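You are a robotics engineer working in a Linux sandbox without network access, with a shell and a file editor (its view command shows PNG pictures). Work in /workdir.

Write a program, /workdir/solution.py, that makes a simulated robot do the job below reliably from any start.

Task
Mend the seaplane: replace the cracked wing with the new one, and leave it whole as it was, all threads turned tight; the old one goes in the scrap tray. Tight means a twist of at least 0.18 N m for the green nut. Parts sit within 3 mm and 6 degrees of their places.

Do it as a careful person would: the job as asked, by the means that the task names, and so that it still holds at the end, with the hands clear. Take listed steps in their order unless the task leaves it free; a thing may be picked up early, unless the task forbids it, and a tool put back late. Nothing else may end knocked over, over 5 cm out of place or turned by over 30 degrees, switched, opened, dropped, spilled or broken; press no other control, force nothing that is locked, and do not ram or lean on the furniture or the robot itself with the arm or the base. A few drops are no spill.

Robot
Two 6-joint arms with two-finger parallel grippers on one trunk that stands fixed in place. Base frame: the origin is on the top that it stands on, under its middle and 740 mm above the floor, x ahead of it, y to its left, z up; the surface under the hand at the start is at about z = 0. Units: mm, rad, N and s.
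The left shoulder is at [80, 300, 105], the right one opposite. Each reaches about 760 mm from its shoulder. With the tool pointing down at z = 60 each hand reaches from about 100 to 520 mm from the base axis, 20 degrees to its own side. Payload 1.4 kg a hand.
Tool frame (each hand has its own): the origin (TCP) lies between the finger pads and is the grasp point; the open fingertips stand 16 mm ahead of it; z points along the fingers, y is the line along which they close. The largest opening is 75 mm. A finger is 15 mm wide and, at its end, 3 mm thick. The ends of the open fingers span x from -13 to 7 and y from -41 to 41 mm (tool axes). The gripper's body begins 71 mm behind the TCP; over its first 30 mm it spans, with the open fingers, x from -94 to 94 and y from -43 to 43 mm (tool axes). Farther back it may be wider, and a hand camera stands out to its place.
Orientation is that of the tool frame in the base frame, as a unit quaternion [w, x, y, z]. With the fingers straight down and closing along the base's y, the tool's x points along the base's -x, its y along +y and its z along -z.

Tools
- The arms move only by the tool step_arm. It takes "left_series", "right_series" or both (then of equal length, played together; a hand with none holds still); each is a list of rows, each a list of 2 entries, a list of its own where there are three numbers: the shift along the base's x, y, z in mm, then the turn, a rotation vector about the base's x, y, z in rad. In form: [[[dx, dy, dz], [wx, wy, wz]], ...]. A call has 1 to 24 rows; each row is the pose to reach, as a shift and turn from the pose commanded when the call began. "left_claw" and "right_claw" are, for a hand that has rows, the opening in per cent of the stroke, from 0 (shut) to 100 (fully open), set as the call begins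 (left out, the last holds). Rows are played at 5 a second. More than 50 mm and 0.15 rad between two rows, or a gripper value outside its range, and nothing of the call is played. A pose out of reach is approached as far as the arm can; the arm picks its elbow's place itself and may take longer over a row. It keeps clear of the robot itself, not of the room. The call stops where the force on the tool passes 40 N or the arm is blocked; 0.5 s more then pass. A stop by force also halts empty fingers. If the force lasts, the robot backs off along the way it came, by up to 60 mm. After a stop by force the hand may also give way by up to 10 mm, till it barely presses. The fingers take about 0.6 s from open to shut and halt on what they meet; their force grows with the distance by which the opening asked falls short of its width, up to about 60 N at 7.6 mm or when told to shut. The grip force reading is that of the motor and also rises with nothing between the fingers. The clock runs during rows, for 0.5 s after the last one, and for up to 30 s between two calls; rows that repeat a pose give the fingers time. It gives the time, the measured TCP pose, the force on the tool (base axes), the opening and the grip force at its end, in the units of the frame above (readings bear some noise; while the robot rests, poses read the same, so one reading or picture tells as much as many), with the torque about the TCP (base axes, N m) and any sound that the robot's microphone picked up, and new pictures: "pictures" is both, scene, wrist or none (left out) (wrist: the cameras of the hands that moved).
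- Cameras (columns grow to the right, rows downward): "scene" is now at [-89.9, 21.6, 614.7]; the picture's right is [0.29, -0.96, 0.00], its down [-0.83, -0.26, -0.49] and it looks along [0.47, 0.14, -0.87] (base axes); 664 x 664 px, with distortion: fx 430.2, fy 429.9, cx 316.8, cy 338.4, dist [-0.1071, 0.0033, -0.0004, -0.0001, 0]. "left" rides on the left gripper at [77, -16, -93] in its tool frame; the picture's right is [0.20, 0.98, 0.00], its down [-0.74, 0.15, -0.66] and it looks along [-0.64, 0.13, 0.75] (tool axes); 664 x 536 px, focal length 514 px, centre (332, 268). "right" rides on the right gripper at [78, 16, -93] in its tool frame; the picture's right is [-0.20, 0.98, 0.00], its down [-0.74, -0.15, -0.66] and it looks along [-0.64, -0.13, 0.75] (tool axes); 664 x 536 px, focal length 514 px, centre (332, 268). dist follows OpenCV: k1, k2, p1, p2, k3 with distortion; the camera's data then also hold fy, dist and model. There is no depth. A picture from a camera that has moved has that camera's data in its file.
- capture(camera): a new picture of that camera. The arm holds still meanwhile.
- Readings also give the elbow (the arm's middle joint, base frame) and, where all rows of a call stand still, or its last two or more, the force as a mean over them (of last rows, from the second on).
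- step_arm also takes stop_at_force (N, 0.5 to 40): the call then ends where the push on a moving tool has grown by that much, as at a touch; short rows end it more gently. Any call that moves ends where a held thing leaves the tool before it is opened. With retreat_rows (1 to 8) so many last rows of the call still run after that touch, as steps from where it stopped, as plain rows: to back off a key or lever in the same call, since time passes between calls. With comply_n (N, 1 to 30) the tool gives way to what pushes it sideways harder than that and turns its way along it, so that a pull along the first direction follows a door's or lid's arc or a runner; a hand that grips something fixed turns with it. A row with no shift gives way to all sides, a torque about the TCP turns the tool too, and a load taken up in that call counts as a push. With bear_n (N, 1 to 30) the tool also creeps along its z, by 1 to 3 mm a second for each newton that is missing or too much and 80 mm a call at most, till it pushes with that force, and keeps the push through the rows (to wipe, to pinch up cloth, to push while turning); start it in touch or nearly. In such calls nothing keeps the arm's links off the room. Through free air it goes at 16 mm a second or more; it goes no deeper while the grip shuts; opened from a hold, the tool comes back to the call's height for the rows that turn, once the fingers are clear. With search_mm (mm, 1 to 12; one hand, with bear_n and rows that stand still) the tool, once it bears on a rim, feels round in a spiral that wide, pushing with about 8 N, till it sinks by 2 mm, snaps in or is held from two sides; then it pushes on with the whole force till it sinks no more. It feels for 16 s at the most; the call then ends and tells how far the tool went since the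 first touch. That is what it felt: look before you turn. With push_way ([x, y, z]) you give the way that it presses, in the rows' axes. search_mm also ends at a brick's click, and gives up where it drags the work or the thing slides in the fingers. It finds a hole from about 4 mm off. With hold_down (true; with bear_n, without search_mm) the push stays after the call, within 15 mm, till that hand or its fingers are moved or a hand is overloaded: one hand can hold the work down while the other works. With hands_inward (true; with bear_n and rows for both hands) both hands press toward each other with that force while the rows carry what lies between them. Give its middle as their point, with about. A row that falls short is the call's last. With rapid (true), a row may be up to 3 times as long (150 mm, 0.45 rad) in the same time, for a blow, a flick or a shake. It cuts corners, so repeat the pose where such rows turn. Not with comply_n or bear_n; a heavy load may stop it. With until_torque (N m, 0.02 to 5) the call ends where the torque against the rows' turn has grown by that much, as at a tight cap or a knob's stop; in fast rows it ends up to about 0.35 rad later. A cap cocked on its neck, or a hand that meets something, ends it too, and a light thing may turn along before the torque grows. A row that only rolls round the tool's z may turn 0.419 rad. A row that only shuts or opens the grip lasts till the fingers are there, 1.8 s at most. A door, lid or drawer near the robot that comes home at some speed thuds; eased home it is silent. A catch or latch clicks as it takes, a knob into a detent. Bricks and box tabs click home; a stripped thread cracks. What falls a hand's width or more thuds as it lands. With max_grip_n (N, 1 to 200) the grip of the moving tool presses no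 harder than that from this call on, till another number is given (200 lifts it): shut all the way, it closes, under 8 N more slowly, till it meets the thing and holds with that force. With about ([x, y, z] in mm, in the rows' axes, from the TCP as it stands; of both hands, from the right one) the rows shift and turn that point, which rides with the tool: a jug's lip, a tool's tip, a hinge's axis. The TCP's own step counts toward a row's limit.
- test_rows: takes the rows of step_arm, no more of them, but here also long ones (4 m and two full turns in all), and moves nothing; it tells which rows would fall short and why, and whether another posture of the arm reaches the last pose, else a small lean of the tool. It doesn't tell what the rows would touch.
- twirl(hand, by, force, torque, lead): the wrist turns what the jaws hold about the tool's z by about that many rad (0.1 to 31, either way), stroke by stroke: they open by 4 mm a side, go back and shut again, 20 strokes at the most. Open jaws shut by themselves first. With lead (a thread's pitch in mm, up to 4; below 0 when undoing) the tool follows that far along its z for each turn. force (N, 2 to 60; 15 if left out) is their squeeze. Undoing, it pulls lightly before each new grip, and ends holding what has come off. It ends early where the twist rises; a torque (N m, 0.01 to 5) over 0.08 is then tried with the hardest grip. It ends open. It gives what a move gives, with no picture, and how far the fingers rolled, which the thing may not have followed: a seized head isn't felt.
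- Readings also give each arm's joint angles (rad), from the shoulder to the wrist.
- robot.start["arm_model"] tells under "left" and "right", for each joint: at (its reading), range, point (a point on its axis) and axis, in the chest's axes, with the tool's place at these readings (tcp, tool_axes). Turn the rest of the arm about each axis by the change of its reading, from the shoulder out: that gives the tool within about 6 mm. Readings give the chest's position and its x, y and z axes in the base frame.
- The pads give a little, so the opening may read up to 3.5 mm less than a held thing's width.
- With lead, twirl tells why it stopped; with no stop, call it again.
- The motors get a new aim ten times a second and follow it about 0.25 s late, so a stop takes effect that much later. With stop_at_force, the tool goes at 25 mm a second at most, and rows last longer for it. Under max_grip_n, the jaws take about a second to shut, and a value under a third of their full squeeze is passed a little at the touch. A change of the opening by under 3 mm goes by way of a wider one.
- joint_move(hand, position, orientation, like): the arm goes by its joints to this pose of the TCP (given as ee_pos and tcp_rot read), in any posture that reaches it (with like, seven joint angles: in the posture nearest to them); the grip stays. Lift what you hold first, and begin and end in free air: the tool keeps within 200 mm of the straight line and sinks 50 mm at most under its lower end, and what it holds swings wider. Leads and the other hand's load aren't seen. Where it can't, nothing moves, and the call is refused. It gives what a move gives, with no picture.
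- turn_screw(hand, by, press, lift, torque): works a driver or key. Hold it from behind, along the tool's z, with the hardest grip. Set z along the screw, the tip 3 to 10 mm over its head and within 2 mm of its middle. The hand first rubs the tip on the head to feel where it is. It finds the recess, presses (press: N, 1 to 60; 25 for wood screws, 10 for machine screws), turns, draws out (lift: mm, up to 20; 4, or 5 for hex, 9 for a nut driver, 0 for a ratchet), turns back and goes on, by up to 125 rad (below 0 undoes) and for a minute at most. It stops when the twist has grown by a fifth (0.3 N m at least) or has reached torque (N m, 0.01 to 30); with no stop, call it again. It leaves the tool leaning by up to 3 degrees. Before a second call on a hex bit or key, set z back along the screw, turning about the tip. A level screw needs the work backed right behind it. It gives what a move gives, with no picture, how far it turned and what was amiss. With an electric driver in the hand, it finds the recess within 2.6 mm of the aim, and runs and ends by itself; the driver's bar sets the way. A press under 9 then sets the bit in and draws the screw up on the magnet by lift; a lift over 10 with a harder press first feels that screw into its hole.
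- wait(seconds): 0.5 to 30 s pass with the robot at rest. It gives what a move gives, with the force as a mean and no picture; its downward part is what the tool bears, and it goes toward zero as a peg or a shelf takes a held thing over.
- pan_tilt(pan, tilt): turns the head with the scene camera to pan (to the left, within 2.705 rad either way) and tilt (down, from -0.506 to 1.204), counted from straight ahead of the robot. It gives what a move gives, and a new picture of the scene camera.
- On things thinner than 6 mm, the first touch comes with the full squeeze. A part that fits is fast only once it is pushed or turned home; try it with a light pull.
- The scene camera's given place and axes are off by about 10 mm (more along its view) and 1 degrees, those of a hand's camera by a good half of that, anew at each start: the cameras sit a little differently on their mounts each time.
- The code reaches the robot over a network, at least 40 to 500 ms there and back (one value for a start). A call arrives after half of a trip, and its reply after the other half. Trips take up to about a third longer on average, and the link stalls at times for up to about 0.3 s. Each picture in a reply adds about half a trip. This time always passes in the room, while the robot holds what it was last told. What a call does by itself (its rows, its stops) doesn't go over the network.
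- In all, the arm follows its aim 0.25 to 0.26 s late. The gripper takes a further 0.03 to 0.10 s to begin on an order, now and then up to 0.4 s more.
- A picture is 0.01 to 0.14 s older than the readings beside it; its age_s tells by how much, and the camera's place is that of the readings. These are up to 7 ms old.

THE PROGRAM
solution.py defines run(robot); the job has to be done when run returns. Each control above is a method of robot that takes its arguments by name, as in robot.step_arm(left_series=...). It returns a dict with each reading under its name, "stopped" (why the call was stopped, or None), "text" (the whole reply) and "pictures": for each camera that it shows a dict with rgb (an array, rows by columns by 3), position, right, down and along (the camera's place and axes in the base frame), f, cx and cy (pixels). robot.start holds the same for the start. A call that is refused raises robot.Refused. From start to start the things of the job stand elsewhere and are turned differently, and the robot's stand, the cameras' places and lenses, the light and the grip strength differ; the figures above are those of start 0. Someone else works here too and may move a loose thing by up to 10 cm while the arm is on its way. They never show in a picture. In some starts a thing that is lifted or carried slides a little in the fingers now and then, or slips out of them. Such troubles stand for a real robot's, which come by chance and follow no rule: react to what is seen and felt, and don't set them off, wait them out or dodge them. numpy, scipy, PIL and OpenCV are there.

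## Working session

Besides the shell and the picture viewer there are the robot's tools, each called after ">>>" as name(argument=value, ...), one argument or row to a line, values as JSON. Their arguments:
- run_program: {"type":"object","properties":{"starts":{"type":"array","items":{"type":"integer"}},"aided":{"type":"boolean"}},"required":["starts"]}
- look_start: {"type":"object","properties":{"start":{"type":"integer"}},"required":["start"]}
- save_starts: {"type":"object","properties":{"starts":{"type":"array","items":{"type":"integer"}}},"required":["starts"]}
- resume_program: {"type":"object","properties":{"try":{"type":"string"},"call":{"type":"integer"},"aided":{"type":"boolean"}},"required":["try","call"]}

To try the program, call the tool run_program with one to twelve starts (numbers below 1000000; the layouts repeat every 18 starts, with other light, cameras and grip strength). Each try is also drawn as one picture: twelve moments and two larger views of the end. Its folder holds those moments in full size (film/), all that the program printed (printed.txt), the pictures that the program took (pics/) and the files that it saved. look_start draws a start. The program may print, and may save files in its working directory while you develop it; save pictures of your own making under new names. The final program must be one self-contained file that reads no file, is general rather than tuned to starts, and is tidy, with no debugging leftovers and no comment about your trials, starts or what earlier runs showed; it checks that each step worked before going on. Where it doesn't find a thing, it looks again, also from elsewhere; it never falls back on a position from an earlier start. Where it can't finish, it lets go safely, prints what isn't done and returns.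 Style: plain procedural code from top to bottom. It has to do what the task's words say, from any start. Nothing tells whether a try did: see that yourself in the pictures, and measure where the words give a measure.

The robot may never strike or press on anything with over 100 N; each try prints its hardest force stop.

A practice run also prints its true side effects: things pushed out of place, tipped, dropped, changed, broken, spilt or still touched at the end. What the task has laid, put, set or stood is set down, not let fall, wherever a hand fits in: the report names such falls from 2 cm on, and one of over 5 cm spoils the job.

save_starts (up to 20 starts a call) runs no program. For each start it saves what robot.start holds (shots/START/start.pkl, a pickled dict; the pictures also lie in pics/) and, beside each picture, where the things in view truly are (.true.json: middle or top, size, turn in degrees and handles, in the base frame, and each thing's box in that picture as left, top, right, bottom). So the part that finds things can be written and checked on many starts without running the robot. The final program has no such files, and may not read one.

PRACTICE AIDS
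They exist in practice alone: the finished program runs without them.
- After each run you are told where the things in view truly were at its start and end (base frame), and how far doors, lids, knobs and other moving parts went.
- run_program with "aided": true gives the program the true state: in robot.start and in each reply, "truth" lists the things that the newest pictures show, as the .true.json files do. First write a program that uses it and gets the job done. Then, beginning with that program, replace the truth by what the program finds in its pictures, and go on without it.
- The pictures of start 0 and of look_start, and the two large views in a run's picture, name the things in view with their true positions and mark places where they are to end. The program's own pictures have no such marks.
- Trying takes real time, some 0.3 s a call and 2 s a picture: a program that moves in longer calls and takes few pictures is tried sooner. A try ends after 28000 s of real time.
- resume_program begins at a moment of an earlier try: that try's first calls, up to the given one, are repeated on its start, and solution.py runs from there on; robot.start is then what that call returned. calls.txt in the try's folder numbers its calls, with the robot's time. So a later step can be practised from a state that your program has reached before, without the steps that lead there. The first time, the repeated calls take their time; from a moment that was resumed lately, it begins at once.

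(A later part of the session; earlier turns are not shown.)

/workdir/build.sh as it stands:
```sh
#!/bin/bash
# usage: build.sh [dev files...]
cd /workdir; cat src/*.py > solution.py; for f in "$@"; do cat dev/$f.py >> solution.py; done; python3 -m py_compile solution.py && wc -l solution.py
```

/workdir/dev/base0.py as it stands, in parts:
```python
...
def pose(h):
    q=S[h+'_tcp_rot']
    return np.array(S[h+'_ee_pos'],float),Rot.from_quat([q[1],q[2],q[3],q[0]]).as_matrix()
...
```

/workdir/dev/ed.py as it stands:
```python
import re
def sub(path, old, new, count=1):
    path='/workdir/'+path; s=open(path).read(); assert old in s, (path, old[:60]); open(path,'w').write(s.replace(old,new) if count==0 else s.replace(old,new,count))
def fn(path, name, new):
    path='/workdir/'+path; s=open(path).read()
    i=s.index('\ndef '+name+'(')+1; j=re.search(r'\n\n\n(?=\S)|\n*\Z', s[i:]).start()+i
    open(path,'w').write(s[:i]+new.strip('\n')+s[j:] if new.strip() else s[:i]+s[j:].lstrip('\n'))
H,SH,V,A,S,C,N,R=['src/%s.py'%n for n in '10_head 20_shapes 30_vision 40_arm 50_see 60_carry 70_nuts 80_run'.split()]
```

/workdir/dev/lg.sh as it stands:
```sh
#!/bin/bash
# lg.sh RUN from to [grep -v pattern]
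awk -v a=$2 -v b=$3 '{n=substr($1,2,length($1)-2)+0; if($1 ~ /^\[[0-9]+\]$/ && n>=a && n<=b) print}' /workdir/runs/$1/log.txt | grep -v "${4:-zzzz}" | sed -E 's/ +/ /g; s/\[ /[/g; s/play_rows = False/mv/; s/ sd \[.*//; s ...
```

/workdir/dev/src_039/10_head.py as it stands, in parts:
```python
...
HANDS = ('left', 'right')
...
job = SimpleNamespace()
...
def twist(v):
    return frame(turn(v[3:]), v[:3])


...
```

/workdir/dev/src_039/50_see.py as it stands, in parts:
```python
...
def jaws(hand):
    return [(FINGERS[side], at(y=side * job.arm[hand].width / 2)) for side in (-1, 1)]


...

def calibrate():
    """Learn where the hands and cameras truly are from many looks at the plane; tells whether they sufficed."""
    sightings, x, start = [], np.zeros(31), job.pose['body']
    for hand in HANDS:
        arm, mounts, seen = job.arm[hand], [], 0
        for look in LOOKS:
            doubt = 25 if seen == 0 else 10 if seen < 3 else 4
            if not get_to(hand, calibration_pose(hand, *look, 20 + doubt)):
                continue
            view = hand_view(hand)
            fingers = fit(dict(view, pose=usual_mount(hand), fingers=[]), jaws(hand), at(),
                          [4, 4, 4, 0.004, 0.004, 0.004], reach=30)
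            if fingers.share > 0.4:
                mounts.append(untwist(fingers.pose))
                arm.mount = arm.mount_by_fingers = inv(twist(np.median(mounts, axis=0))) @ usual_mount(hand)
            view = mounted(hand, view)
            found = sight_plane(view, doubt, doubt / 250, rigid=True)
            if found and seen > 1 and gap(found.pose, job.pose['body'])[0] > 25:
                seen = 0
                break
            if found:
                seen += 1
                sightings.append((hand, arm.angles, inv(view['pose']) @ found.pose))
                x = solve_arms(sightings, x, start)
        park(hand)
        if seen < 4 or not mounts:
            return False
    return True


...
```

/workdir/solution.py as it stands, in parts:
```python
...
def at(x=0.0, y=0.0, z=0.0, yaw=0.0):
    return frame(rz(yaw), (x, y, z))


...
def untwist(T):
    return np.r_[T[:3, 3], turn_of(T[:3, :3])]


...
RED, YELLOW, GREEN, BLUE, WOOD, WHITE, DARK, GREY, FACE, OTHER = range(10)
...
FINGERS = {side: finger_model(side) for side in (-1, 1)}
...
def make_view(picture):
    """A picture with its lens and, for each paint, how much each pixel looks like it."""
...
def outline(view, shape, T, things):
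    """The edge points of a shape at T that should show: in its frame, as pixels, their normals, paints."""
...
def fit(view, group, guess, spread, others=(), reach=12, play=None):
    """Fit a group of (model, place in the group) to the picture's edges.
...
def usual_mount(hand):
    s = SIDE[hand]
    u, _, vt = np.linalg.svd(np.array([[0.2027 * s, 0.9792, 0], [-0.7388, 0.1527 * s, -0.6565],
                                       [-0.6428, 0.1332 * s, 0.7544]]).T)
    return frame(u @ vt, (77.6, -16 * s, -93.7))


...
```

View /tmp/m.png

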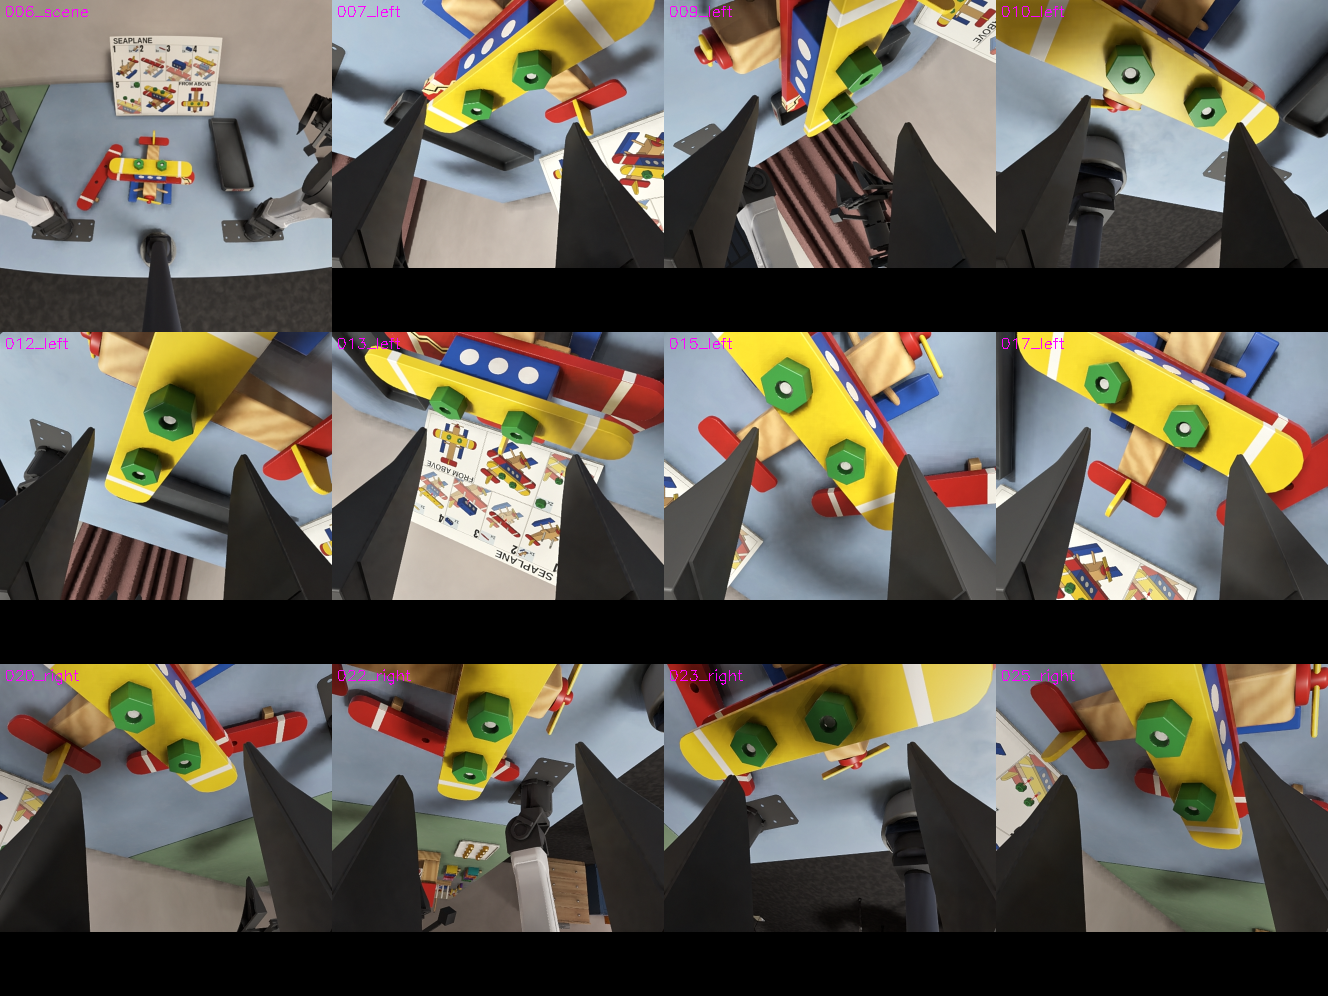

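```bash
cd /workdir && ./build.sh hook && echo "STOP = 6" >> solution.py
```

```text
2342 solution.py
```

>>> run_program(
  starts=[400,402],
  aided=true,
)

```text
start 400: the program ran to its end; ended at 1132 s after 461 calls; force stops 0; side effects: sp scrap was pushed out of place; picture: runs/041_start400/film.png
truly, at the start (base frame, mm): seaplane body middle [233.0, -64.0, 70.0], turned -126.0 degrees; new wing middle [189.0, 152.0, 19.0], turned 7.0 degrees; cabin block middle [206.0, -45.0, 100.0], turned -126.0 degrees; yellow wing middle [206.0, -45.0, 123.0], turned -126.0 degrees; green nut middle [226.0, -18.0, 136.0], turned -126.0 degrees; green nut middle [187.0, -71.0, 136.0], turned -126.0 degrees; cracked wing middle [206.0, -45.0, 77.0], turned -126.0 degrees; scrap top [305.0, -320.0, 4.0], turned -90.0 degrees; scrap tray middle [305.0, -320.0, 14.0], turned -90.0 degrees; wing rest middle [189.0, 152.0, 7.0], turned -83.0 degrees; seaplane leaflet middle [606.0, -68.0, 133.0], turned -89.0 degrees
truly, at the end (base frame, mm): seaplane body middle [232.0, -63.0, 70.0], turned -121.0 degrees; new wing middle [189.0, 152.0, 19.0], turned 7.0 degrees; cabin block middle [457.0, -66.0, 18.0], turned -91.0 degrees; yellow wing middle [273.0, -487.0, 5.0], turned -156.0 degrees; green nut middle [434.0, -164.0, 8.0], turned -121.0 degrees; green nut middle [213.0, -422.0, 8.0], turned -151.0 degrees; cracked wing middle [353.0, -325.0, 5.0], turned 29.0 degrees; scrap top [576.0, -474.0, 4.0], turned -93.0 degrees; scrap tray middle [576.0, -474.0, 14.0], turned -93.0 degrees; wing rest middle [189.0, 152.0, 7.0], turned -83.0 degrees
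EXC <run_path>.Stuck: the scrap tray was not found

start 402: the program ran to its end; ended at 1162 s after 522 calls; force stops 0; side effects: none; picture: runs/041_start402/film.png
truly, at the start (base frame, mm): seaplane body middle [251.0, 22.0, 70.0], turned -93.0 degrees; new wing middle [248.0, 197.0, 19.0], turned -21.0 degrees; cabin block middle [217.0, 24.0, 100.0], turned -93.0 degrees; yellow wing middle [217.0, 24.0, 123.0], turned -93.0 degrees; green nut middle [219.0, 57.0, 136.0], turned -93.0 degrees; green nut middle [215.0, -9.0, 136.0], turned -93.0 degrees; cracked wing middle [217.0, 24.0, 77.0], turned -93.0 degrees; scrap top [355.0, -270.0, 4.0], turned -90.0 degrees; scrap tray middle [355.0, -270.0, 14.0], turned -90.0 degrees; wing rest middle [248.0, 197.0, 7.0], turned -111.0 degrees; seaplane leaflet middle [642.0, -26.0, 133.0], turned -89.0 degrees
truly, at the end (base frame, mm): seaplane body middle [254.0, 19.0, 70.0], turned -71.0 degrees; new wing middle [248.0, 197.0, 19.0], turned -21.0 degrees; cabin block middle [433.0, 225.0, 18.0], turned -30.0 degrees; yellow wing middle [312.0, 362.0, 5.0], turned 0.0 degrees; green nut middle [253.0, 282.0, 8.0], turned -60.0 degrees; green nut middle [335.0, 263.0, 8.0], turned 31.0 degrees; cracked wing middle [223.0, 9.0, 77.0], turned -71.0 degrees; scrap top [355.0, -270.0, 4.0], turned -90.0 degrees; scrap tray middle [355.0, -270.0, 14.0], turned -90.0 degrees; wing rest middle [248.0, 197.0, 7.0], turned -111.0 degrees
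EXC <run_path>.Stuck: the cracked wing could not be gripped
```

```bash
cd /workdir && grep -E "fit#|=====|SURVEY" runs/041_start402/log.txt | head -44 | sed -E 's/ +/ /g; s/\[ /[/g' | cut -c1-120; echo; grep -E "=====" runs/041_start402/log.txt; n=$(grep "===== 5" runs/041_start402/log.txt | grep -o '^\[[0-9]*' | tr -d '['); W=150 dev/lg.sh 041_start402 $n $((n+16)) | head -40
```

```text
[0] ===== 0 survey sim 0.0 real 0
[5] fit#1 n6 r8 540=0.79 d [2.5 9.6 -10.3 -0.4 0.5 2.5]
[6] fit#2 n2 r30 119=0.83 d [-1.2 1.5 -4.8 -0.3 -0. 0.1]
[6] fit#3 n6 r90 431=0.89 d [4.2 12.4 2.6 0.4 -0.4 -0.3]
[7] fit#4 n2 r30 94=0.66 d [-1.1 1.6 -4.8 -0.3 0. 0.2]
[7] fit#5 n6 r50 350=0.87 d [-0.7 -0.3 0.1 0.2 0.2 -0.2]
[8] fit#6 n2 r30 83=0.58 d [-1.1 1.6 -4.9 -0.3 -0. 0.2]
[8] fit#7 n6 r51 273=0.78 d [0.2 0.6 0.9 0.5 -0.1 -0.2]
[9] fit#8 n2 r30 98=0.69 d [-1.2 1.6 -4.9 -0.2 0.1 0.2]
[9] fit#9 n6 r24 316=0.90 d [0.3 0.2 0.1 -0.1 -0.1 0.3]
[10] fit#10 n2 r30 142=0.99 d [-1.1 1.6 -4.9 -0.3 -0. 0.2]
[10] fit#11 n6 r21 459=0.88 d [-0.5 0.1 -0.5 -0.2 0. 0.1]
[11] fit#12 n2 r30 140=0.98 d [-1.1 1.6 -4.8 -0.3 -0. 0.2]
[11] fit#13 n6 r23 402=0.95 d [0.4 -0.8 -0.1 -0.1 -0.1 -0.2]
[12] fit#14 n2 r30 143=1.00 d [-1.1 1.6 -4.8 -0.3 0. 0.2]
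[12] fit#15 n6 r22 472=0.90 d [0.1 -0.5 -0.1 -0.2 0.1 0. ]
[14] fit#16 n2 r30 51=0.34 d [3. 2.6 2.4 -0.1 0. 0.1]
[14] fit#17 n6 r90 393=0.91 d [19.8 -1. 12.4 0.4 -0.5 1.4]
[15] fit#18 n2 r30 31=0.20 d [2.8 3.2 6.1 -0.1 0. 0.1]
[15] fit#19 n6 r49 254=0.88 d [1.5 16.6 -0.3 -0.3 -0.3 0.1]
[16] fit#20 n2 r30 20=0.13 d [3.5 2.5 1.3 -0.1 0.1 0. ]
[16] fit#21 n6 r50 267=0.77 d [-11.6 19.1 7.2 0. -0.3 0. ]
[17] fit#22 n2 r30 53=0.36 d [4.7 2.1 -0.2 -0.1 0.1 0.1]
[17] fit#23 n6 r24 400=0.93 d [-1.3 -21. 0.4 -0.1 0. -0.1]
[18] fit#24 n2 r30 58=0.39 d [4.5 2.1 -0. -0.1 0.1 0.1]
[18] fit#25 n6 r20 354=0.97 d [0.1 -20.2 2.9 0.2 0.3 0.1]
[19] fit#26 n2 r30 57=0.38 d [3.8 2.3 1. -0. 0. 0. ]
[19] fit#27 n6 r23 117=0.29 d [-1.8 -5.4 5. -0.1 0.3 -0. ]
[19] fit#28 n6 r19 313=0.85 d [-0.6 -1.5 5.3 -0.1 0.1 -0.1]
[20] fit#29 n2 r30 55=0.37 d [4.4 2.1 0.1 -0.1 0.1 0. ]
[20] fit#30 n6 r22 428=0.90 d [-14.1 -7.3 3. -0.1 0. -0.1]
[22] fit#31 n6 r8 539=0.79 d [2.4 9.6 -10.3 -0.4 0.5 2.5]
[23] fit#32 n2 r30 103=0.72 d [-1.1 1.5 -4.8 -0.3 0. 0.1]
[23] fit#33 n6 r90 422=0.89 d [2. 5.3 -0.3 -0.1 0.1 0.3]
[24] fit#34 n2 r30 92=0.64 d [-1.1 1.6 -4.8 -0.3 0. 0.2]
[24] fit#35 n6 r50 349=0.86 d [-0.7 -0.5 -0.3 0.1 0.3 -0.2]
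[25] fit#36 n2 r30 85=0.59 d [-1.1 1.6 -4.9 -0.3 -0. 0.2]
[25] fit#37 n6 r51 263=0.76 d [0.8 0.5 0.7 0.5 -0.1 -0.2]
[26] fit#38 n2 r30 99=0.69 d [-1.2 1.6 -4.9 -0.2 0. 0.1]
[26] fit#39 n6 r24 316=0.90 d [0.9 -0.7 0.1 -0. -0.1 0.2]
[27] fit#40 n2 r30 143=1.00 d [-1.1 1.6 -4.9 -0.3 -0. 0.2]
[27] fit#41 n6 r21 456=0.88 d [-0.3 0.3 -0.1 -0.2 -0. 0.3]
[28] fit#42 n2 r30 141=0.99 d [-1.1 1.6 -4.8 -0.3 -0. 0.2]
[28] fit#43 n6 r23 397=0.96 d [0.2 -0.8 0.1 -0.1 -0. -0.1]

[0] ===== 0 survey sim 0.0 real 0
[43] ===== 1 take_apart first nut sim 194.5 real 179
[162] ===== 2 take_apart second nut sim 435.6 real 392
[310] ===== 3 take_apart yellow wing sim 708.3 real 624
[327] ===== 4 take_apart cabin sim 741.7 real 648
[345] ===== 5 scrap cracked wing sim 776.6 real 672
[345] TRUTH {'cabin bloc': [(433, 225, 18, -30, 0)]}
[345] mv n1 l [426.7 222.2 84.9 149.9 11.8] F[1. -0.4 -0.5] Mz -0.05 w59.3 err[0. 0. -0.2 0.1] spare 28
[345] fit#188 n1 r28 81=0.84 d [-0.1 0.5 0.6 -0.1 0.2 0.1]
[345] sight_part = True 
[345] look_at = 0.97 
[345] ===== 5 scrap cracked wing sim 776.6 real 672
[346] mv n14 l [286.7 455.8 187.4 -143.6 24.5] F[1.5 0.8 2. ] Mz -0.03 w59.3 err[0.1 -1.1 -0.3 0.3] spare 23
[347] find_furniture = True 
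[347] take_for cracked wing . 
[347] take cracked wing . 
[347] grasp cracked wing . 
[347] choose_grip = (right,[4.9 0. 14.4 -0. 18. ]) 
[349] mv n28 r [203.8 7. 168.5 -79.5 18.1] F[2.6 3.1 2.6] Mz 0.00 w64.9 err[0. 0. -0.4 0.2] spare 12
[349] fit#189 n2 r46 163=0.87 d [3.5 8.7 -0.4 0. 0. -0.4]
[349] look_at = 9.92 
[350] mv n8 r [213.6 4.9 107.4 -79.9 18.1] F[0.1 0.4 -0.1] Mz -0.04 w64.9 err[0.4 -0.3 1. 0.2] spare 26
[350] fit#190 n2 r28 160=0.80 d [2. -0.5 -0.5 0. 0.1 0.1]
[350] look_at = 2.44 
[351] mv n5 r [213.6 2.3 91.1 -79.8 17.9] F[-0.3 0.6 2.4] Mz -0.07 w64.9 err[0.5 -0.5 -0.4 0.1] spare 29
[352] mv n3 r [212.8 1.5 90.4 -79.8 17.9] F[0. 1.6 0.1] Mz -0.03 w5.1 err[-0.8 -0.8 -0.7 0.1] spare 29
[352] close_on = False r [212.8 1.5 90.4 -79.8 17.9] F[0. 1.6 0.1] Mz -0.03 w5.1
[353] mv n3 r [212.9 1.8 90.3 -79.7 17.9] F[-0.6 0.5 0.4] Mz -0.01 w64.8 err[-0.7 -0.5 -0.7 0.1] spare 29
[354] mv n3 r [212.7 3.1 106.9 -79.6 18.1] F[0.4 -0.2 -1.3] Mz 0.00 w64.8 err[-0.3 0.3 0.5 0.2] spare 26
[355] mv n6 r [212.7 3.4 170.1 -79.4 18.2] F[-1.4 -3.9 -2.5] Mz -0.01 w64.8 err[0. 0.2 0.7 0.2] spare 11
[355] choose_grip = (right,[59.9 0. 14.4 -0. 18. ]) 
[356] TRUTH {'seaplane b': [(243, 21, 70, -78, 0)], 'cracked wi': [(211, 15, 77, -79, 0)]}
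[356] mv n4 r [223.9 -52.3 167.8 -79.9 17.8] F[0.4 1.1 0.6] Mz 0.00 w64.8 err[1.1 -1.1 -1.1 0.3] spare 11
[356] fit#191 n2 r38 275=0.86 d [-1.7 3.6 0.6 -0. 0.1 1.1]
[356] look_at = 4.66 
[357] mv n8 r [226.7 -48.3 106.4 -79.2 18.1] F[1.1 0.1 1.7] Mz 0.00 w64.8 err[-0. 0.1 -0. 0.3] spare 25
[357] fit#192 n2 r21 212=0.80 d [2.1 -1.6 0. -0.1 0.1 -0. ]
[357] look_at = 2.85 
[358] mv n4 r [224.8 -51.1 91.7 -78.7 18.1] F[0.7 0.8 0.2] Mz -0.01 w64.8 err[-0.8 -0.2 0.3 0.2] spare 28
[359] mv n3 r [224.3 -50.6 92. -78.7 18.2] F[-0.1 -1.3 -0.2] Mz 0.01 w0.1 err[-0.5 0.5 0.3 0.1] spare 28
[359] close_on = False r [224.3 -50.6 92. -78.7 18.2] F[-0.1 -1.3 -0.2] Mz 0.01 w0.1
[360] mv n3 r [224.6 -50.5 92. -78.4 18.2] F[0.1 -0.1 -0.4] Mz -0.01 w64.8 err[-0.3 0.7 0.3 0.4] spare 28
[361] mv n3 r [226.9 -51.3 106.7 -78.9 18.1] F[-1. -1. -1.7] Mz 0.01 w64.8 err[1.2 -0.4 0.3 0.3] spare 25
```

```bash
cd /workdir && ./build.sh >/dev/null && cat > dev/fing.py <<'E'
import json,glob,sys
exec(open('/workdir/solution.py').read())
def load(f):
    p=json.load(open(f[:-4]+'.json')); p['rgb']=cv2.imread(f)[:,:,::-1]; return make_view(p)
def fj(w=74.9): return [(FINGERS[s], at(y=s*w/2)) for s in (-1,1)]
def draw(view,pose,col,im):
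    cam=inv(view['pose']); things=[(s,cam@pose@X) for s,X in fj()]
    for s,T in things:
        _,px,n,p=outline(view,s,T,things)
        for u in px: cv2.circle(im,tuple((u*16).astype(int)),24,col,-1,cv2.LINE_AA,4)
E
cat > /tmp/a.py <<'E'
exec(open('/workdir/dev/fing.py').read())
ims=[]
for n in ('020','029'):
    v=dict(load(f'/workdir/runs/040_start402/pics/{n}_right.png'),pose=usual_mount('right'),fingers=[])
    f=fit(v,fj(),at(),[4,4,4,.004,.004,.004],reach=30); print(f.share,untwist(f.pose).round(3))
    im=(v['rgb'][:,:,::-1]*255).astype(np.uint8).copy(); draw(v,at(),(255,0,255),im); draw(v,f.pose,(255,255,0),im)
    ims.append(np.hstack([im,np.dstack([(v['paint'][DARK]*255).astype(np.uint8)]*3)]))
    for r in (45,60,80):
      for sp in (4,6):
        f=fit(v,fj(),at(),[sp,sp,sp,.004,.004,.004],reach=r); print(r,sp,round(f.share,2),untwist(f.pose).round(3))
cv2.imwrite('/tmp/m.png',np.vstack(ims))
E
python3 /tmp/a.py
```

```text
0.32666666666666666 [ 4.478e+00  2.170e+00  9.000e-02 -2.000e-03  1.000e-03  2.000e-03]
45 4 0.87 [ 1.5172e+01 -1.3280e+00 -1.6952e+01 -1.0000e-03 -0.0000e+00 -0.0000e+00]
45 6 0.87 [ 1.5183e+01 -1.3310e+00 -1.6977e+01 -1.0000e-03 -0.0000e+00 -0.0000e+00]
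60 4 0.87 [ 1.5172e+01 -1.3270e+00 -1.6952e+01 -1.0000e-03 -0.0000e+00 -0.0000e+00]
60 6 0.87 [ 1.5183e+01 -1.3310e+00 -1.6976e+01 -1.0000e-03 -0.0000e+00 -0.0000e+00]
80 4 0.87 [ 1.5173e+01 -1.3280e+00 -1.6952e+01 -1.0000e-03 -0.0000e+00 -0.0000e+00]
80 6 0.87 [ 1.5183e+01 -1.3310e+00 -1.6978e+01 -1.0000e-03 -0.0000e+00 -0.0000e+00]
0.37333333333333335 [ 3.754  2.333  1.043 -0.     0.     0.   ]
45 4 0.37 [ 3.755  2.332  1.042 -0.     0.     0.   ]
45 6 0.79 [ 1.5208e+01 -1.3620e+00 -1.7078e+01  0.0000e+00 -0.0000e+00 -1.0000e-03]
60 4 0.79 [ 1.5198e+01 -1.3600e+00 -1.7052e+01  0.0000e+00 -0.0000e+00 -1.0000e-03]
60 6 0.79 [ 1.5208e+01 -1.3620e+00 -1.7077e+01  0.0000e+00 -0.0000e+00 -1.0000e-03]
80 4 0.79 [ 1.5198e+01 -1.3590e+00 -1.7051e+01  0.0000e+00 -0.0000e+00 -1.0000e-03]
80 6 0.79 [ 1.5208e+01 -1.3620e+00 -1.7078e+01  0.0000e+00 -0.0000e+00 -1.0000e-03]
```

View /tmp/m.png

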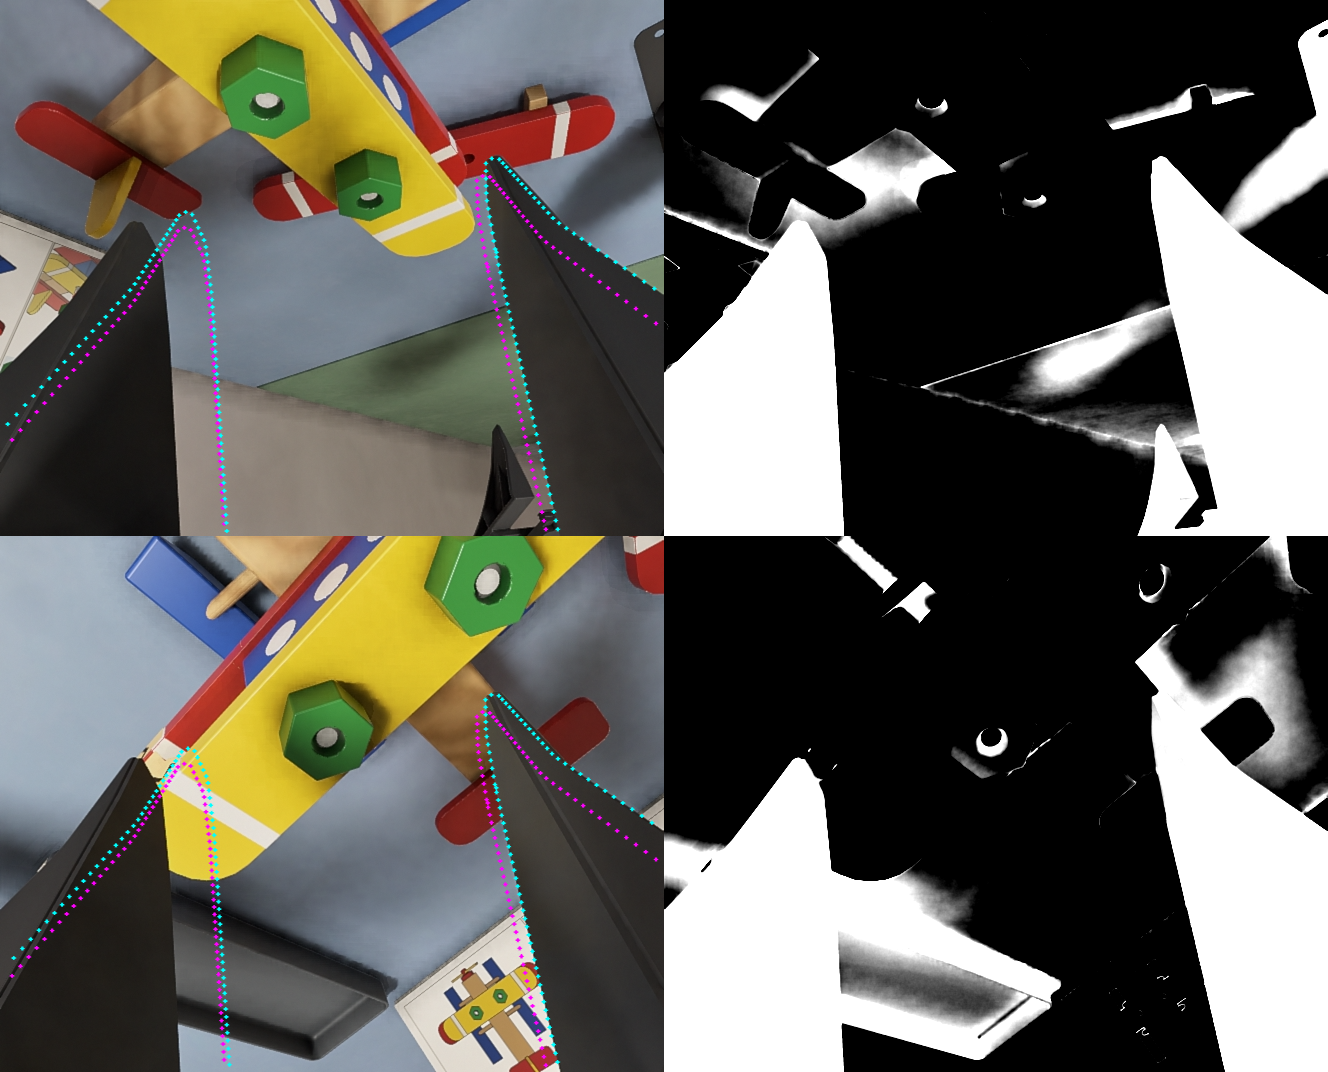

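```bash
cd /workdir && cat > /tmp/b.py <<'E'
exec(open('/workdir/dev/fing.py').read())
import pickle,re,os
seen=set(); rows=[]
for d in sorted(glob.glob('/workdir/runs/0[2-4]*_start*'),reverse=True):
    s=int(d.split('start')[-1])
    if s in seen: continue
    for hand in HANDS:
        fs=sorted(f for f in glob.glob(d+f'/pics/*_{hand}.png') if '/000_' not in f)[:7]
        if len(fs)<7 or not os.path.exists(d+'/pics/006_scene.png'): continue
        seen.add(s)
        vs=[dict(load(f),pose=usual_mount(hand),fingers=[]) for f in fs[3:]]
        old=[fit(v,fj(),at(),[4,4,4,.004,.004,.004],reach=30) for v in vs]
        new=[fit(v,fj(),at(),[10,10,10,.004,.004,.004],reach=70) for v in vs]
        b=max(old+new,key=lambda f:f.share)
        j=json.load(open(d+f'/pics/000_{hand}.json'))
        rows.append((s,hand,b.pose[:3,3],[f.share for f in old],[f.share for f in new],j['f'],j['position'],[np.linalg.norm(f.pose[:3,3]-b.pose[:3,3]) for f in new]))
pickle.dump(rows,open('/tmp/rows.pkl','wb'))
P=np.array([r[2] for r in rows]); print(len(rows),P.mean(0).round(1),P.std(0).round(1)); w,v=np.linalg.eigh(np.cov(P.T)); print(np.sqrt(w).round(1),v.T.round(2))
for r in sorted(rows,key=lambda r:-np.linalg.norm(r[2]))[:12]: print(r[0],r[1],r[2].round(1),np.round(r[3],2),np.round(r[4],2),r[5])
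print('f',np.percentile([r[5] for r in rows],[0,50,100]))
O=np.array([r[3] for r in rows]);Nw=np.array([r[4] for r in rows]);E=np.array([r[7] for r in rows])
print('old<.4',(O<.4).mean(),'new<.4',(Nw<.4).mean(),'new wrong with share>.4',((E>1.5)&(Nw>.4)).mean(), 'max share of wrong',Nw[E>1.5].max() if (E>1.5).any() else None, 'best share pct',np.percentile(np.maximum(O,Nw).max(1),[0,5,50]))
E
time python3 /tmp/b.py
```

```text
262 [ 0.4 -0.2 -1.5] [5.3 3.5 5.3]
[3.3 3.6 6.6] [[ 0.54  0.69  0.49]
 [ 0.46 -0.73  0.51]
 [-0.7   0.05  0.71]]
402 right [ 15.2  -1.3 -17.1] [0.36 0.39 0.38 0.37] [0.96 0.88 0.79 0.87] 513.5
131 right [ 13.5   2.4 -14.8] [0.98 0.89 0.85 0.9 ] [0.98 0.89 0.86 0.9 ] 513.5
12 left [  6.9  -0.4 -15.5] [0.98 0.95 1.   0.3 ] [0.98 0.95 1.   0.29] 513.5
330 left [  0.8 -12.  -11.9] [0.38 0.98 0.29 0.28] [0.88 0.98 0.94 0.98] 513.5
323 left [ 10.8  -2.5 -12.1] [0.4  0.98 0.97 0.96] [0.83 0.98 0.97 0.96] 513.5
203 right [ -1.9  11.5 -11.5] [0.26 0.25 0.16 0.29] [0.97 0.94 0.83 0.91] 513.5
141 left [ 11.7   0.3 -11.2] [0.72 1.   0.97 0.93] [0.71 1.   0.97 0.92] 513.5
208 left [  6.9  -8.  -12.3] [0.35 0.45 0.48 0.46] [0.7  0.95 0.97 0.92] 513.5
332 right [ 12.1  -1.6 -10.5] [0.92 0.81 0.88 0.36] [0.92 0.8  0.88 0.65] 513.5
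110 right [  0.    2.7 -15.6] [0.97 1.   0.82 0.9 ] [0.97 1.   0.81 0.9 ] 513.5
129 left [12.7 -6.2 -6.3] [0.4  1.   0.99 0.44] [0.72 1.   0.99 0.9 ] 513.5
300 left [-13.9   3.9   3.5] [0.46 0.98 0.91 0.91] [0.46 0.99 0.91 0.91] 513.5
f [513.5 513.5 513.5]
old<.4 0.04103053435114504 new<.4 0.01431297709923664 new wrong with share>.4 0.03721374045801527 max share of wrong 0.7716049382716049 best share pct [0.71698113 0.91788807 0.97945205]
real	2m35.757s
user	2m34.158s
sys	0m1.137s
```

```bash
cd /workdir && python3 - <<'E'
exec(open('dev/ed.py').read())
sub(S,'''def calibrate():''','''def sight_fingers(hand, view):
    """The best fit of the open fingers in a hand's picture; its pose tells how the camera is off its usual place."""
    mount = usual_mount(hand)
    view, spread = dict(view, pose=mount, fingers=[]), [8, 8, 8, 0.004, 0.004, 0.004]
    return max((fit(view, jaws(hand), at(*farther * mount[:3, 2]), spread, reach=reach)
                for farther, reach in product((0, -16, 16), (30, 70))), key=lambda found: found.share)


def calibrate():''')
sub(S,'''        arm, mounts, seen = job.arm[hand], [], 0
''','''        arm, fingers, clearest, seen = job.arm[hand], [], 0.0, 0
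''')
sub(S,'''            fingers = fit(dict(view, pose=usual_mount(hand), fingers=[]), jaws(hand), at(),
                          [4, 4, 4, 0.004, 0.004, 0.004], reach=30)
            if fingers.share > 0.4:
                mounts.append(untwist(fingers.pose))
                arm.mount = arm.mount_by_fingers = inv(twist(np.median(mounts, axis=0))) @ usual_mount(hand)
''','''            fingers.append(sight_fingers(hand, view))
            clearest = max(clearest, fingers[-1].share)
            if clearest > 0.5:
                off = np.median([untwist(found.pose) for found in fingers if found.share > 0.85 * clearest], axis=0)
                arm.mount = arm.mount_by_fingers = inv(twist(off)) @ usual_mount(hand)
''')
sub(S,"        if seen < 4 or not mounts:","        if seen < 4 or clearest <= 0.5:")
E
./build.sh; cat > /tmp/c.py <<'E'
exec(open('/workdir/dev/fing.py').read())
import pickle,os
from multiprocessing import Pool
job.arm={h:SimpleNamespace(width=74.9) for h in HANDS}
seen=set(); todo=[]
for d in sorted(glob.glob('/workdir/runs/0[2-4]*_start*'),reverse=True):
    s=int(d.split('start')[-1])
    if s in seen: continue
    for hand in HANDS:
        fs=sorted(f for f in glob.glob(d+f'/pics/*_{hand}.png') if '/000_' not in f)[:7]
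        if len(fs)<7 or not os.path.exists(d+'/pics/006_scene.png'): continue
        seen.add(s); todo.append((s,hand,fs))
def one(t):
    s,hand,fs=t; F=[sight_fingers(hand,load(f)) for f in fs]; c=max(f.share for f in F)
    good=np.array([f.pose[:3,3] for f in F if f.share>.85*c]); m=np.median(good,axis=0)
    return s,hand,c,len(good),np.abs(good-m).max(),np.linalg.norm(F[0].pose[:3,3]-m),F[0].share,m
if __name__=='__main__':
    cv2.setNumThreads(1)
    R=[one(t) for t in todo] if os.cpu_count()<2 else Pool(min(4,os.cpu_count())).map(one,todo)
    old={(r[0],r[1]):r[2] for r in pickle.load(open('/tmp/rows.pkl','rb'))}
    A=np.array([(*r[2:7],np.linalg.norm(r[7]-old[r[:2]])) for r in R]); print('clearest n spread first_err first_share vs_ref'); print(np.percentile(A,[0,2,50,98,100],axis=0).round(2))
E
OMP_NUM_THREADS=1 OPENBLAS_NUM_THREADS=1 timeout 560 python3 /tmp/c.py
```

```text
2266 solution.py
clearest n spread first_err first_share vs_ref
[[0.82 2.   0.01 0.   0.62 0.  ]
 [0.92 2.   0.01 0.   0.66 0.01]
 [0.98 4.   0.05 0.04 0.9  0.03]
 [1.   7.   0.16 0.22 0.99 0.1 ]
 [1.   7.   0.25 0.43 1.   0.14]]
```

```bash
cd /workdir && n=$(grep "===== 5" runs/041_start400/log.txt | grep -o '^\[[0-9]*' | tr -d '['); grep SURVEY runs/041_start400/log.txt | cut -c1-260; W=165 dev/lg.sh 041_start400 $((n+8)) $((n+26)) "fit#" | head -40; python3 -c "
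import pickle,numpy as np
np.set_printoptions(precision=1,suppress=True)
d,_=pickle.load(open('runs/041_start400/job5.pkl','rb'))
print(np.degrees(d['arm']['right'].offsets))"
```

```text
[27] SURVEY {'body': array([ 198.5,  -42.3,    0. , -125.4,    0. ]), 'leaflet': array([507.5, -60. ,   0. ,   0. ,   0. ]), 'tray': array([ 432.5, -320. ,    0. ,  -38. ,    0. ]), 'new wing': array([178.1, 155.4,  20.4,   7.5,   0.1])}
[327] mv n3 r [194.5 -45.1 90.8 -120. 11.9] F[0.4 0.4 2.1] Mz -0.03 w47.3 err[0.4 -0.1 0. 0.2] spare 32
[327] close_on = True r [194.5 -45.1 90.8 -120. 11.9] F[0.4 0.4 2.1] Mz -0.03 w47.3
[327] lift_free right cracked wing 77.00
[328] mv n3 r [194. -45.9 99. -120. 11.5] F[-0.1 -0.8 -2.6] Mz 0.02 w47.3 err[-0.1 -1. -0.8 0.4] spare 30
[329] mv n5 r [194.5 -45.8 114.6 -119.9 11.4] F[-0.4 0.3 -1.2] Mz 0.01 w47.3 err[0.4 -0.9 -2.1 0.5] spare 26
[330] mv n5 r [194.7 -46.1 131. -120. 11.5] F[-1.2 -1.3 -3.4] Mz -0.06 w47.3 err[0.6 -1.2 -2.7 0.4] spare 22
[331] mv n5 r [194.9 -45.4 150.1 -120. 11.3] F[-0.6 -1.4 -2.1] Mz 0.01 w47.3 err[0.8 -0.5 -0.6 0.6] spare 18
[332] mv n5 r [194.1 -46.4 167.1 -119.9 11.4] F[0.5 0.4 -0.9] Mz 0.05 w47.3 err[0. -1.5 -0.6 0.5] spare 14
[332] lay_down right [307.5 -302.5 9. -170. 0. ]
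[333] TRUTH {'cracked wi': [(310, -306, 53, -171, 0)]}
[333] mv n20 r [303. -302. 66.1 -169.8 11.5] F[0.4 -0.3 -0.5] Mz -0.01 w47.3 err[-1.7 0.9 -1.7 0.4] spare 37
[333] check_grip = True 
[333] lower right [307.5 -302.5 9. -170. 0. ] (30,18,6,-2)
[334] mv n5 r [303. -304. 51.7 -170.3 11.6] F[0.2 0.4 0.5] Mz 0.02 w47.3 err[-1.8 -1.2 -0.3 0.4] spare 41
[335] mv n5 r [309.1 -304. 43. -170.2 12.8] F[1.3 0.4 2.6] Mz -0.02 w47.3 err[4.3 -1.2 2.9 0.9] spare 43
[336] mv n5 r [310. -304. 35.4 -170.3 13.2] F[-1.3 -0.6 5.9] Mz -0.12 w47.2 err[5.2 -1.2 7.4 1.4] spare 46
[337] mv n5 r [309.5 -305.8 80.3 -170.7 12.9] F[-0.6 0.2 -2.1] Mz 0.03 w47.2 err[-0.4 -1.9 -0.1 0.5] spare 35
[337] put_aside right
[338] TRUTH {'cracked wi': [(316, -309, 67, -171, 5)], 'scrap tray': [(305, -319, 14, -90, 0)]}
[338] choose_spot = [410. -500. 5. -150. 0.] 
[338] lay_down right [410. -500. 5. -150. 0.] [0. 0. 0. 0. 0.]
[339] TRUTH {'cracked wi': [(412, -503, 49, -150, 5)]}
[339] mv n11 r [408. -500.6 63.6 -149.7 12.1] F[-2.6 1.4 -2.8] Mz -0.04 w47.2 err[0.3 0.6 0.5 0.3] spare 25
[339] check_grip = True 
[339] lower right [410. -500. 5. -150. 0.] (30,18,6,-2)
[340] mv n5 r [410.2 -500.4 48.7 -149.9 7.9] F[2.3 -1.3 0.4] Mz 0.00 w47.2 err[2.3 0.4 -0.2 0.3] spare 25
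[341] mv n5 r [408.1 -499.5 36.1 -149.9 7.7] F[0.3 -0.4 0. ] Mz -0.01 w47.2 err[0.2 1.4 -0.8 0.3] spare 27
[342] mv n5 r [408.3 -498.9 26. -149.9 7.8] F[1.3 -1.8 0.5] Mz 0.00 w47.2 err[0.4 2. 1.2 0.3] spare 30
[343] mv n4 r [408.7 -499.1 19.2 -149.8 7.7] F[0.5 -0.4 4.6] Mz -0.01 w47.2 err[0.8 1.8 2.4 0.4] spare 32
[344] mv n3 r [408.2 -498.8 17.7 -149.9 7.7] F[-0.3 0.3 0.6] Mz 0.02 w65.5 err[0.3 2.1 0.9 0.3] spare 32
[345] mv n3 r [408.6 -498.7 51.8 -150. 7.7] F[-0.6 0. -0.7] Mz 0.03 w65.5 err[0.5 0. -1. 0.2] spare 24
[ 0.   0.9 -0.   0.7  2.5 -1.1]
```

```bash
cd /workdir && ls && ls src dev && wc -l src/*.py && ls runs | tail -30
```

```text
__pycache__
build.sh
dev
pics
runs
shots
show_starts.py
solution.py
src
start0
dev:
addrun.py
again.py
ba.py
base0.py
bench.py
cal.pkl
calls.py
caught.py
data.py
drop.py
e0.py
e1.py
ed.py
ends.py
fing.py
fl.py
hang.py
hook.py
kin.py
kin0.py
kin1.py
kin2.py
lg.sh
lib.py
lifts.py
lifts2.py
map.py
mont.py
mounts.pkl
nuts.py
par.json
replay.py
shapes.py
sight.pkl
solution_035.py
solution_040.py
src_017
src_018
src_020
src_023
src_025
src_027
src_030
src_033
src_035
src_039
story.sh
t1.py
t10.py
t11.py
t12.py
t13.py
t14.py
t15.py
t16.py
t17.py
t18.py
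t2.py
t20.py
t21.py
t22.py
t23.py
t24.py
t25.py
t26.py
t27.py
t28.py
t29.py
t3.py
t30.py
t31.py
t32.py
t33.py
t34.py
t35.py
t36.py
t4.py
t5.py
t6.py
t7.py
t7lib.py
t8.py
t9.py
t_kp.py
t_nut.py
t_stud.py
unused.py
vis.py

src:
10_head.py
20_shapes.py
30_vision.py
40_arm.py
50_see.py
60_carry.py
70_nuts.py
80_run.py
   123 src/10_head.py
   151 src/20_shapes.py
   226 src/30_vision.py
   330 src/40_arm.py
   485 src/50_see.py
   609 src/60_carry.py
   260 src/70_nuts.py
    82 src/80_run.py
  2266 total
037_start307
038_start307
038_start313
038_start314
038_start315
038_start316
038_start317
039_start313
039_start318
039_start319
039_start320
039_start321
039_start322
039_start323
039_start324
039_start325
039_start330
039_start332
039_start334
040_start400
040_start401
040_start402
040_start403
040_start404
040_start405
040_start406
040_start407
040_start408
041_start400
041_start402
```

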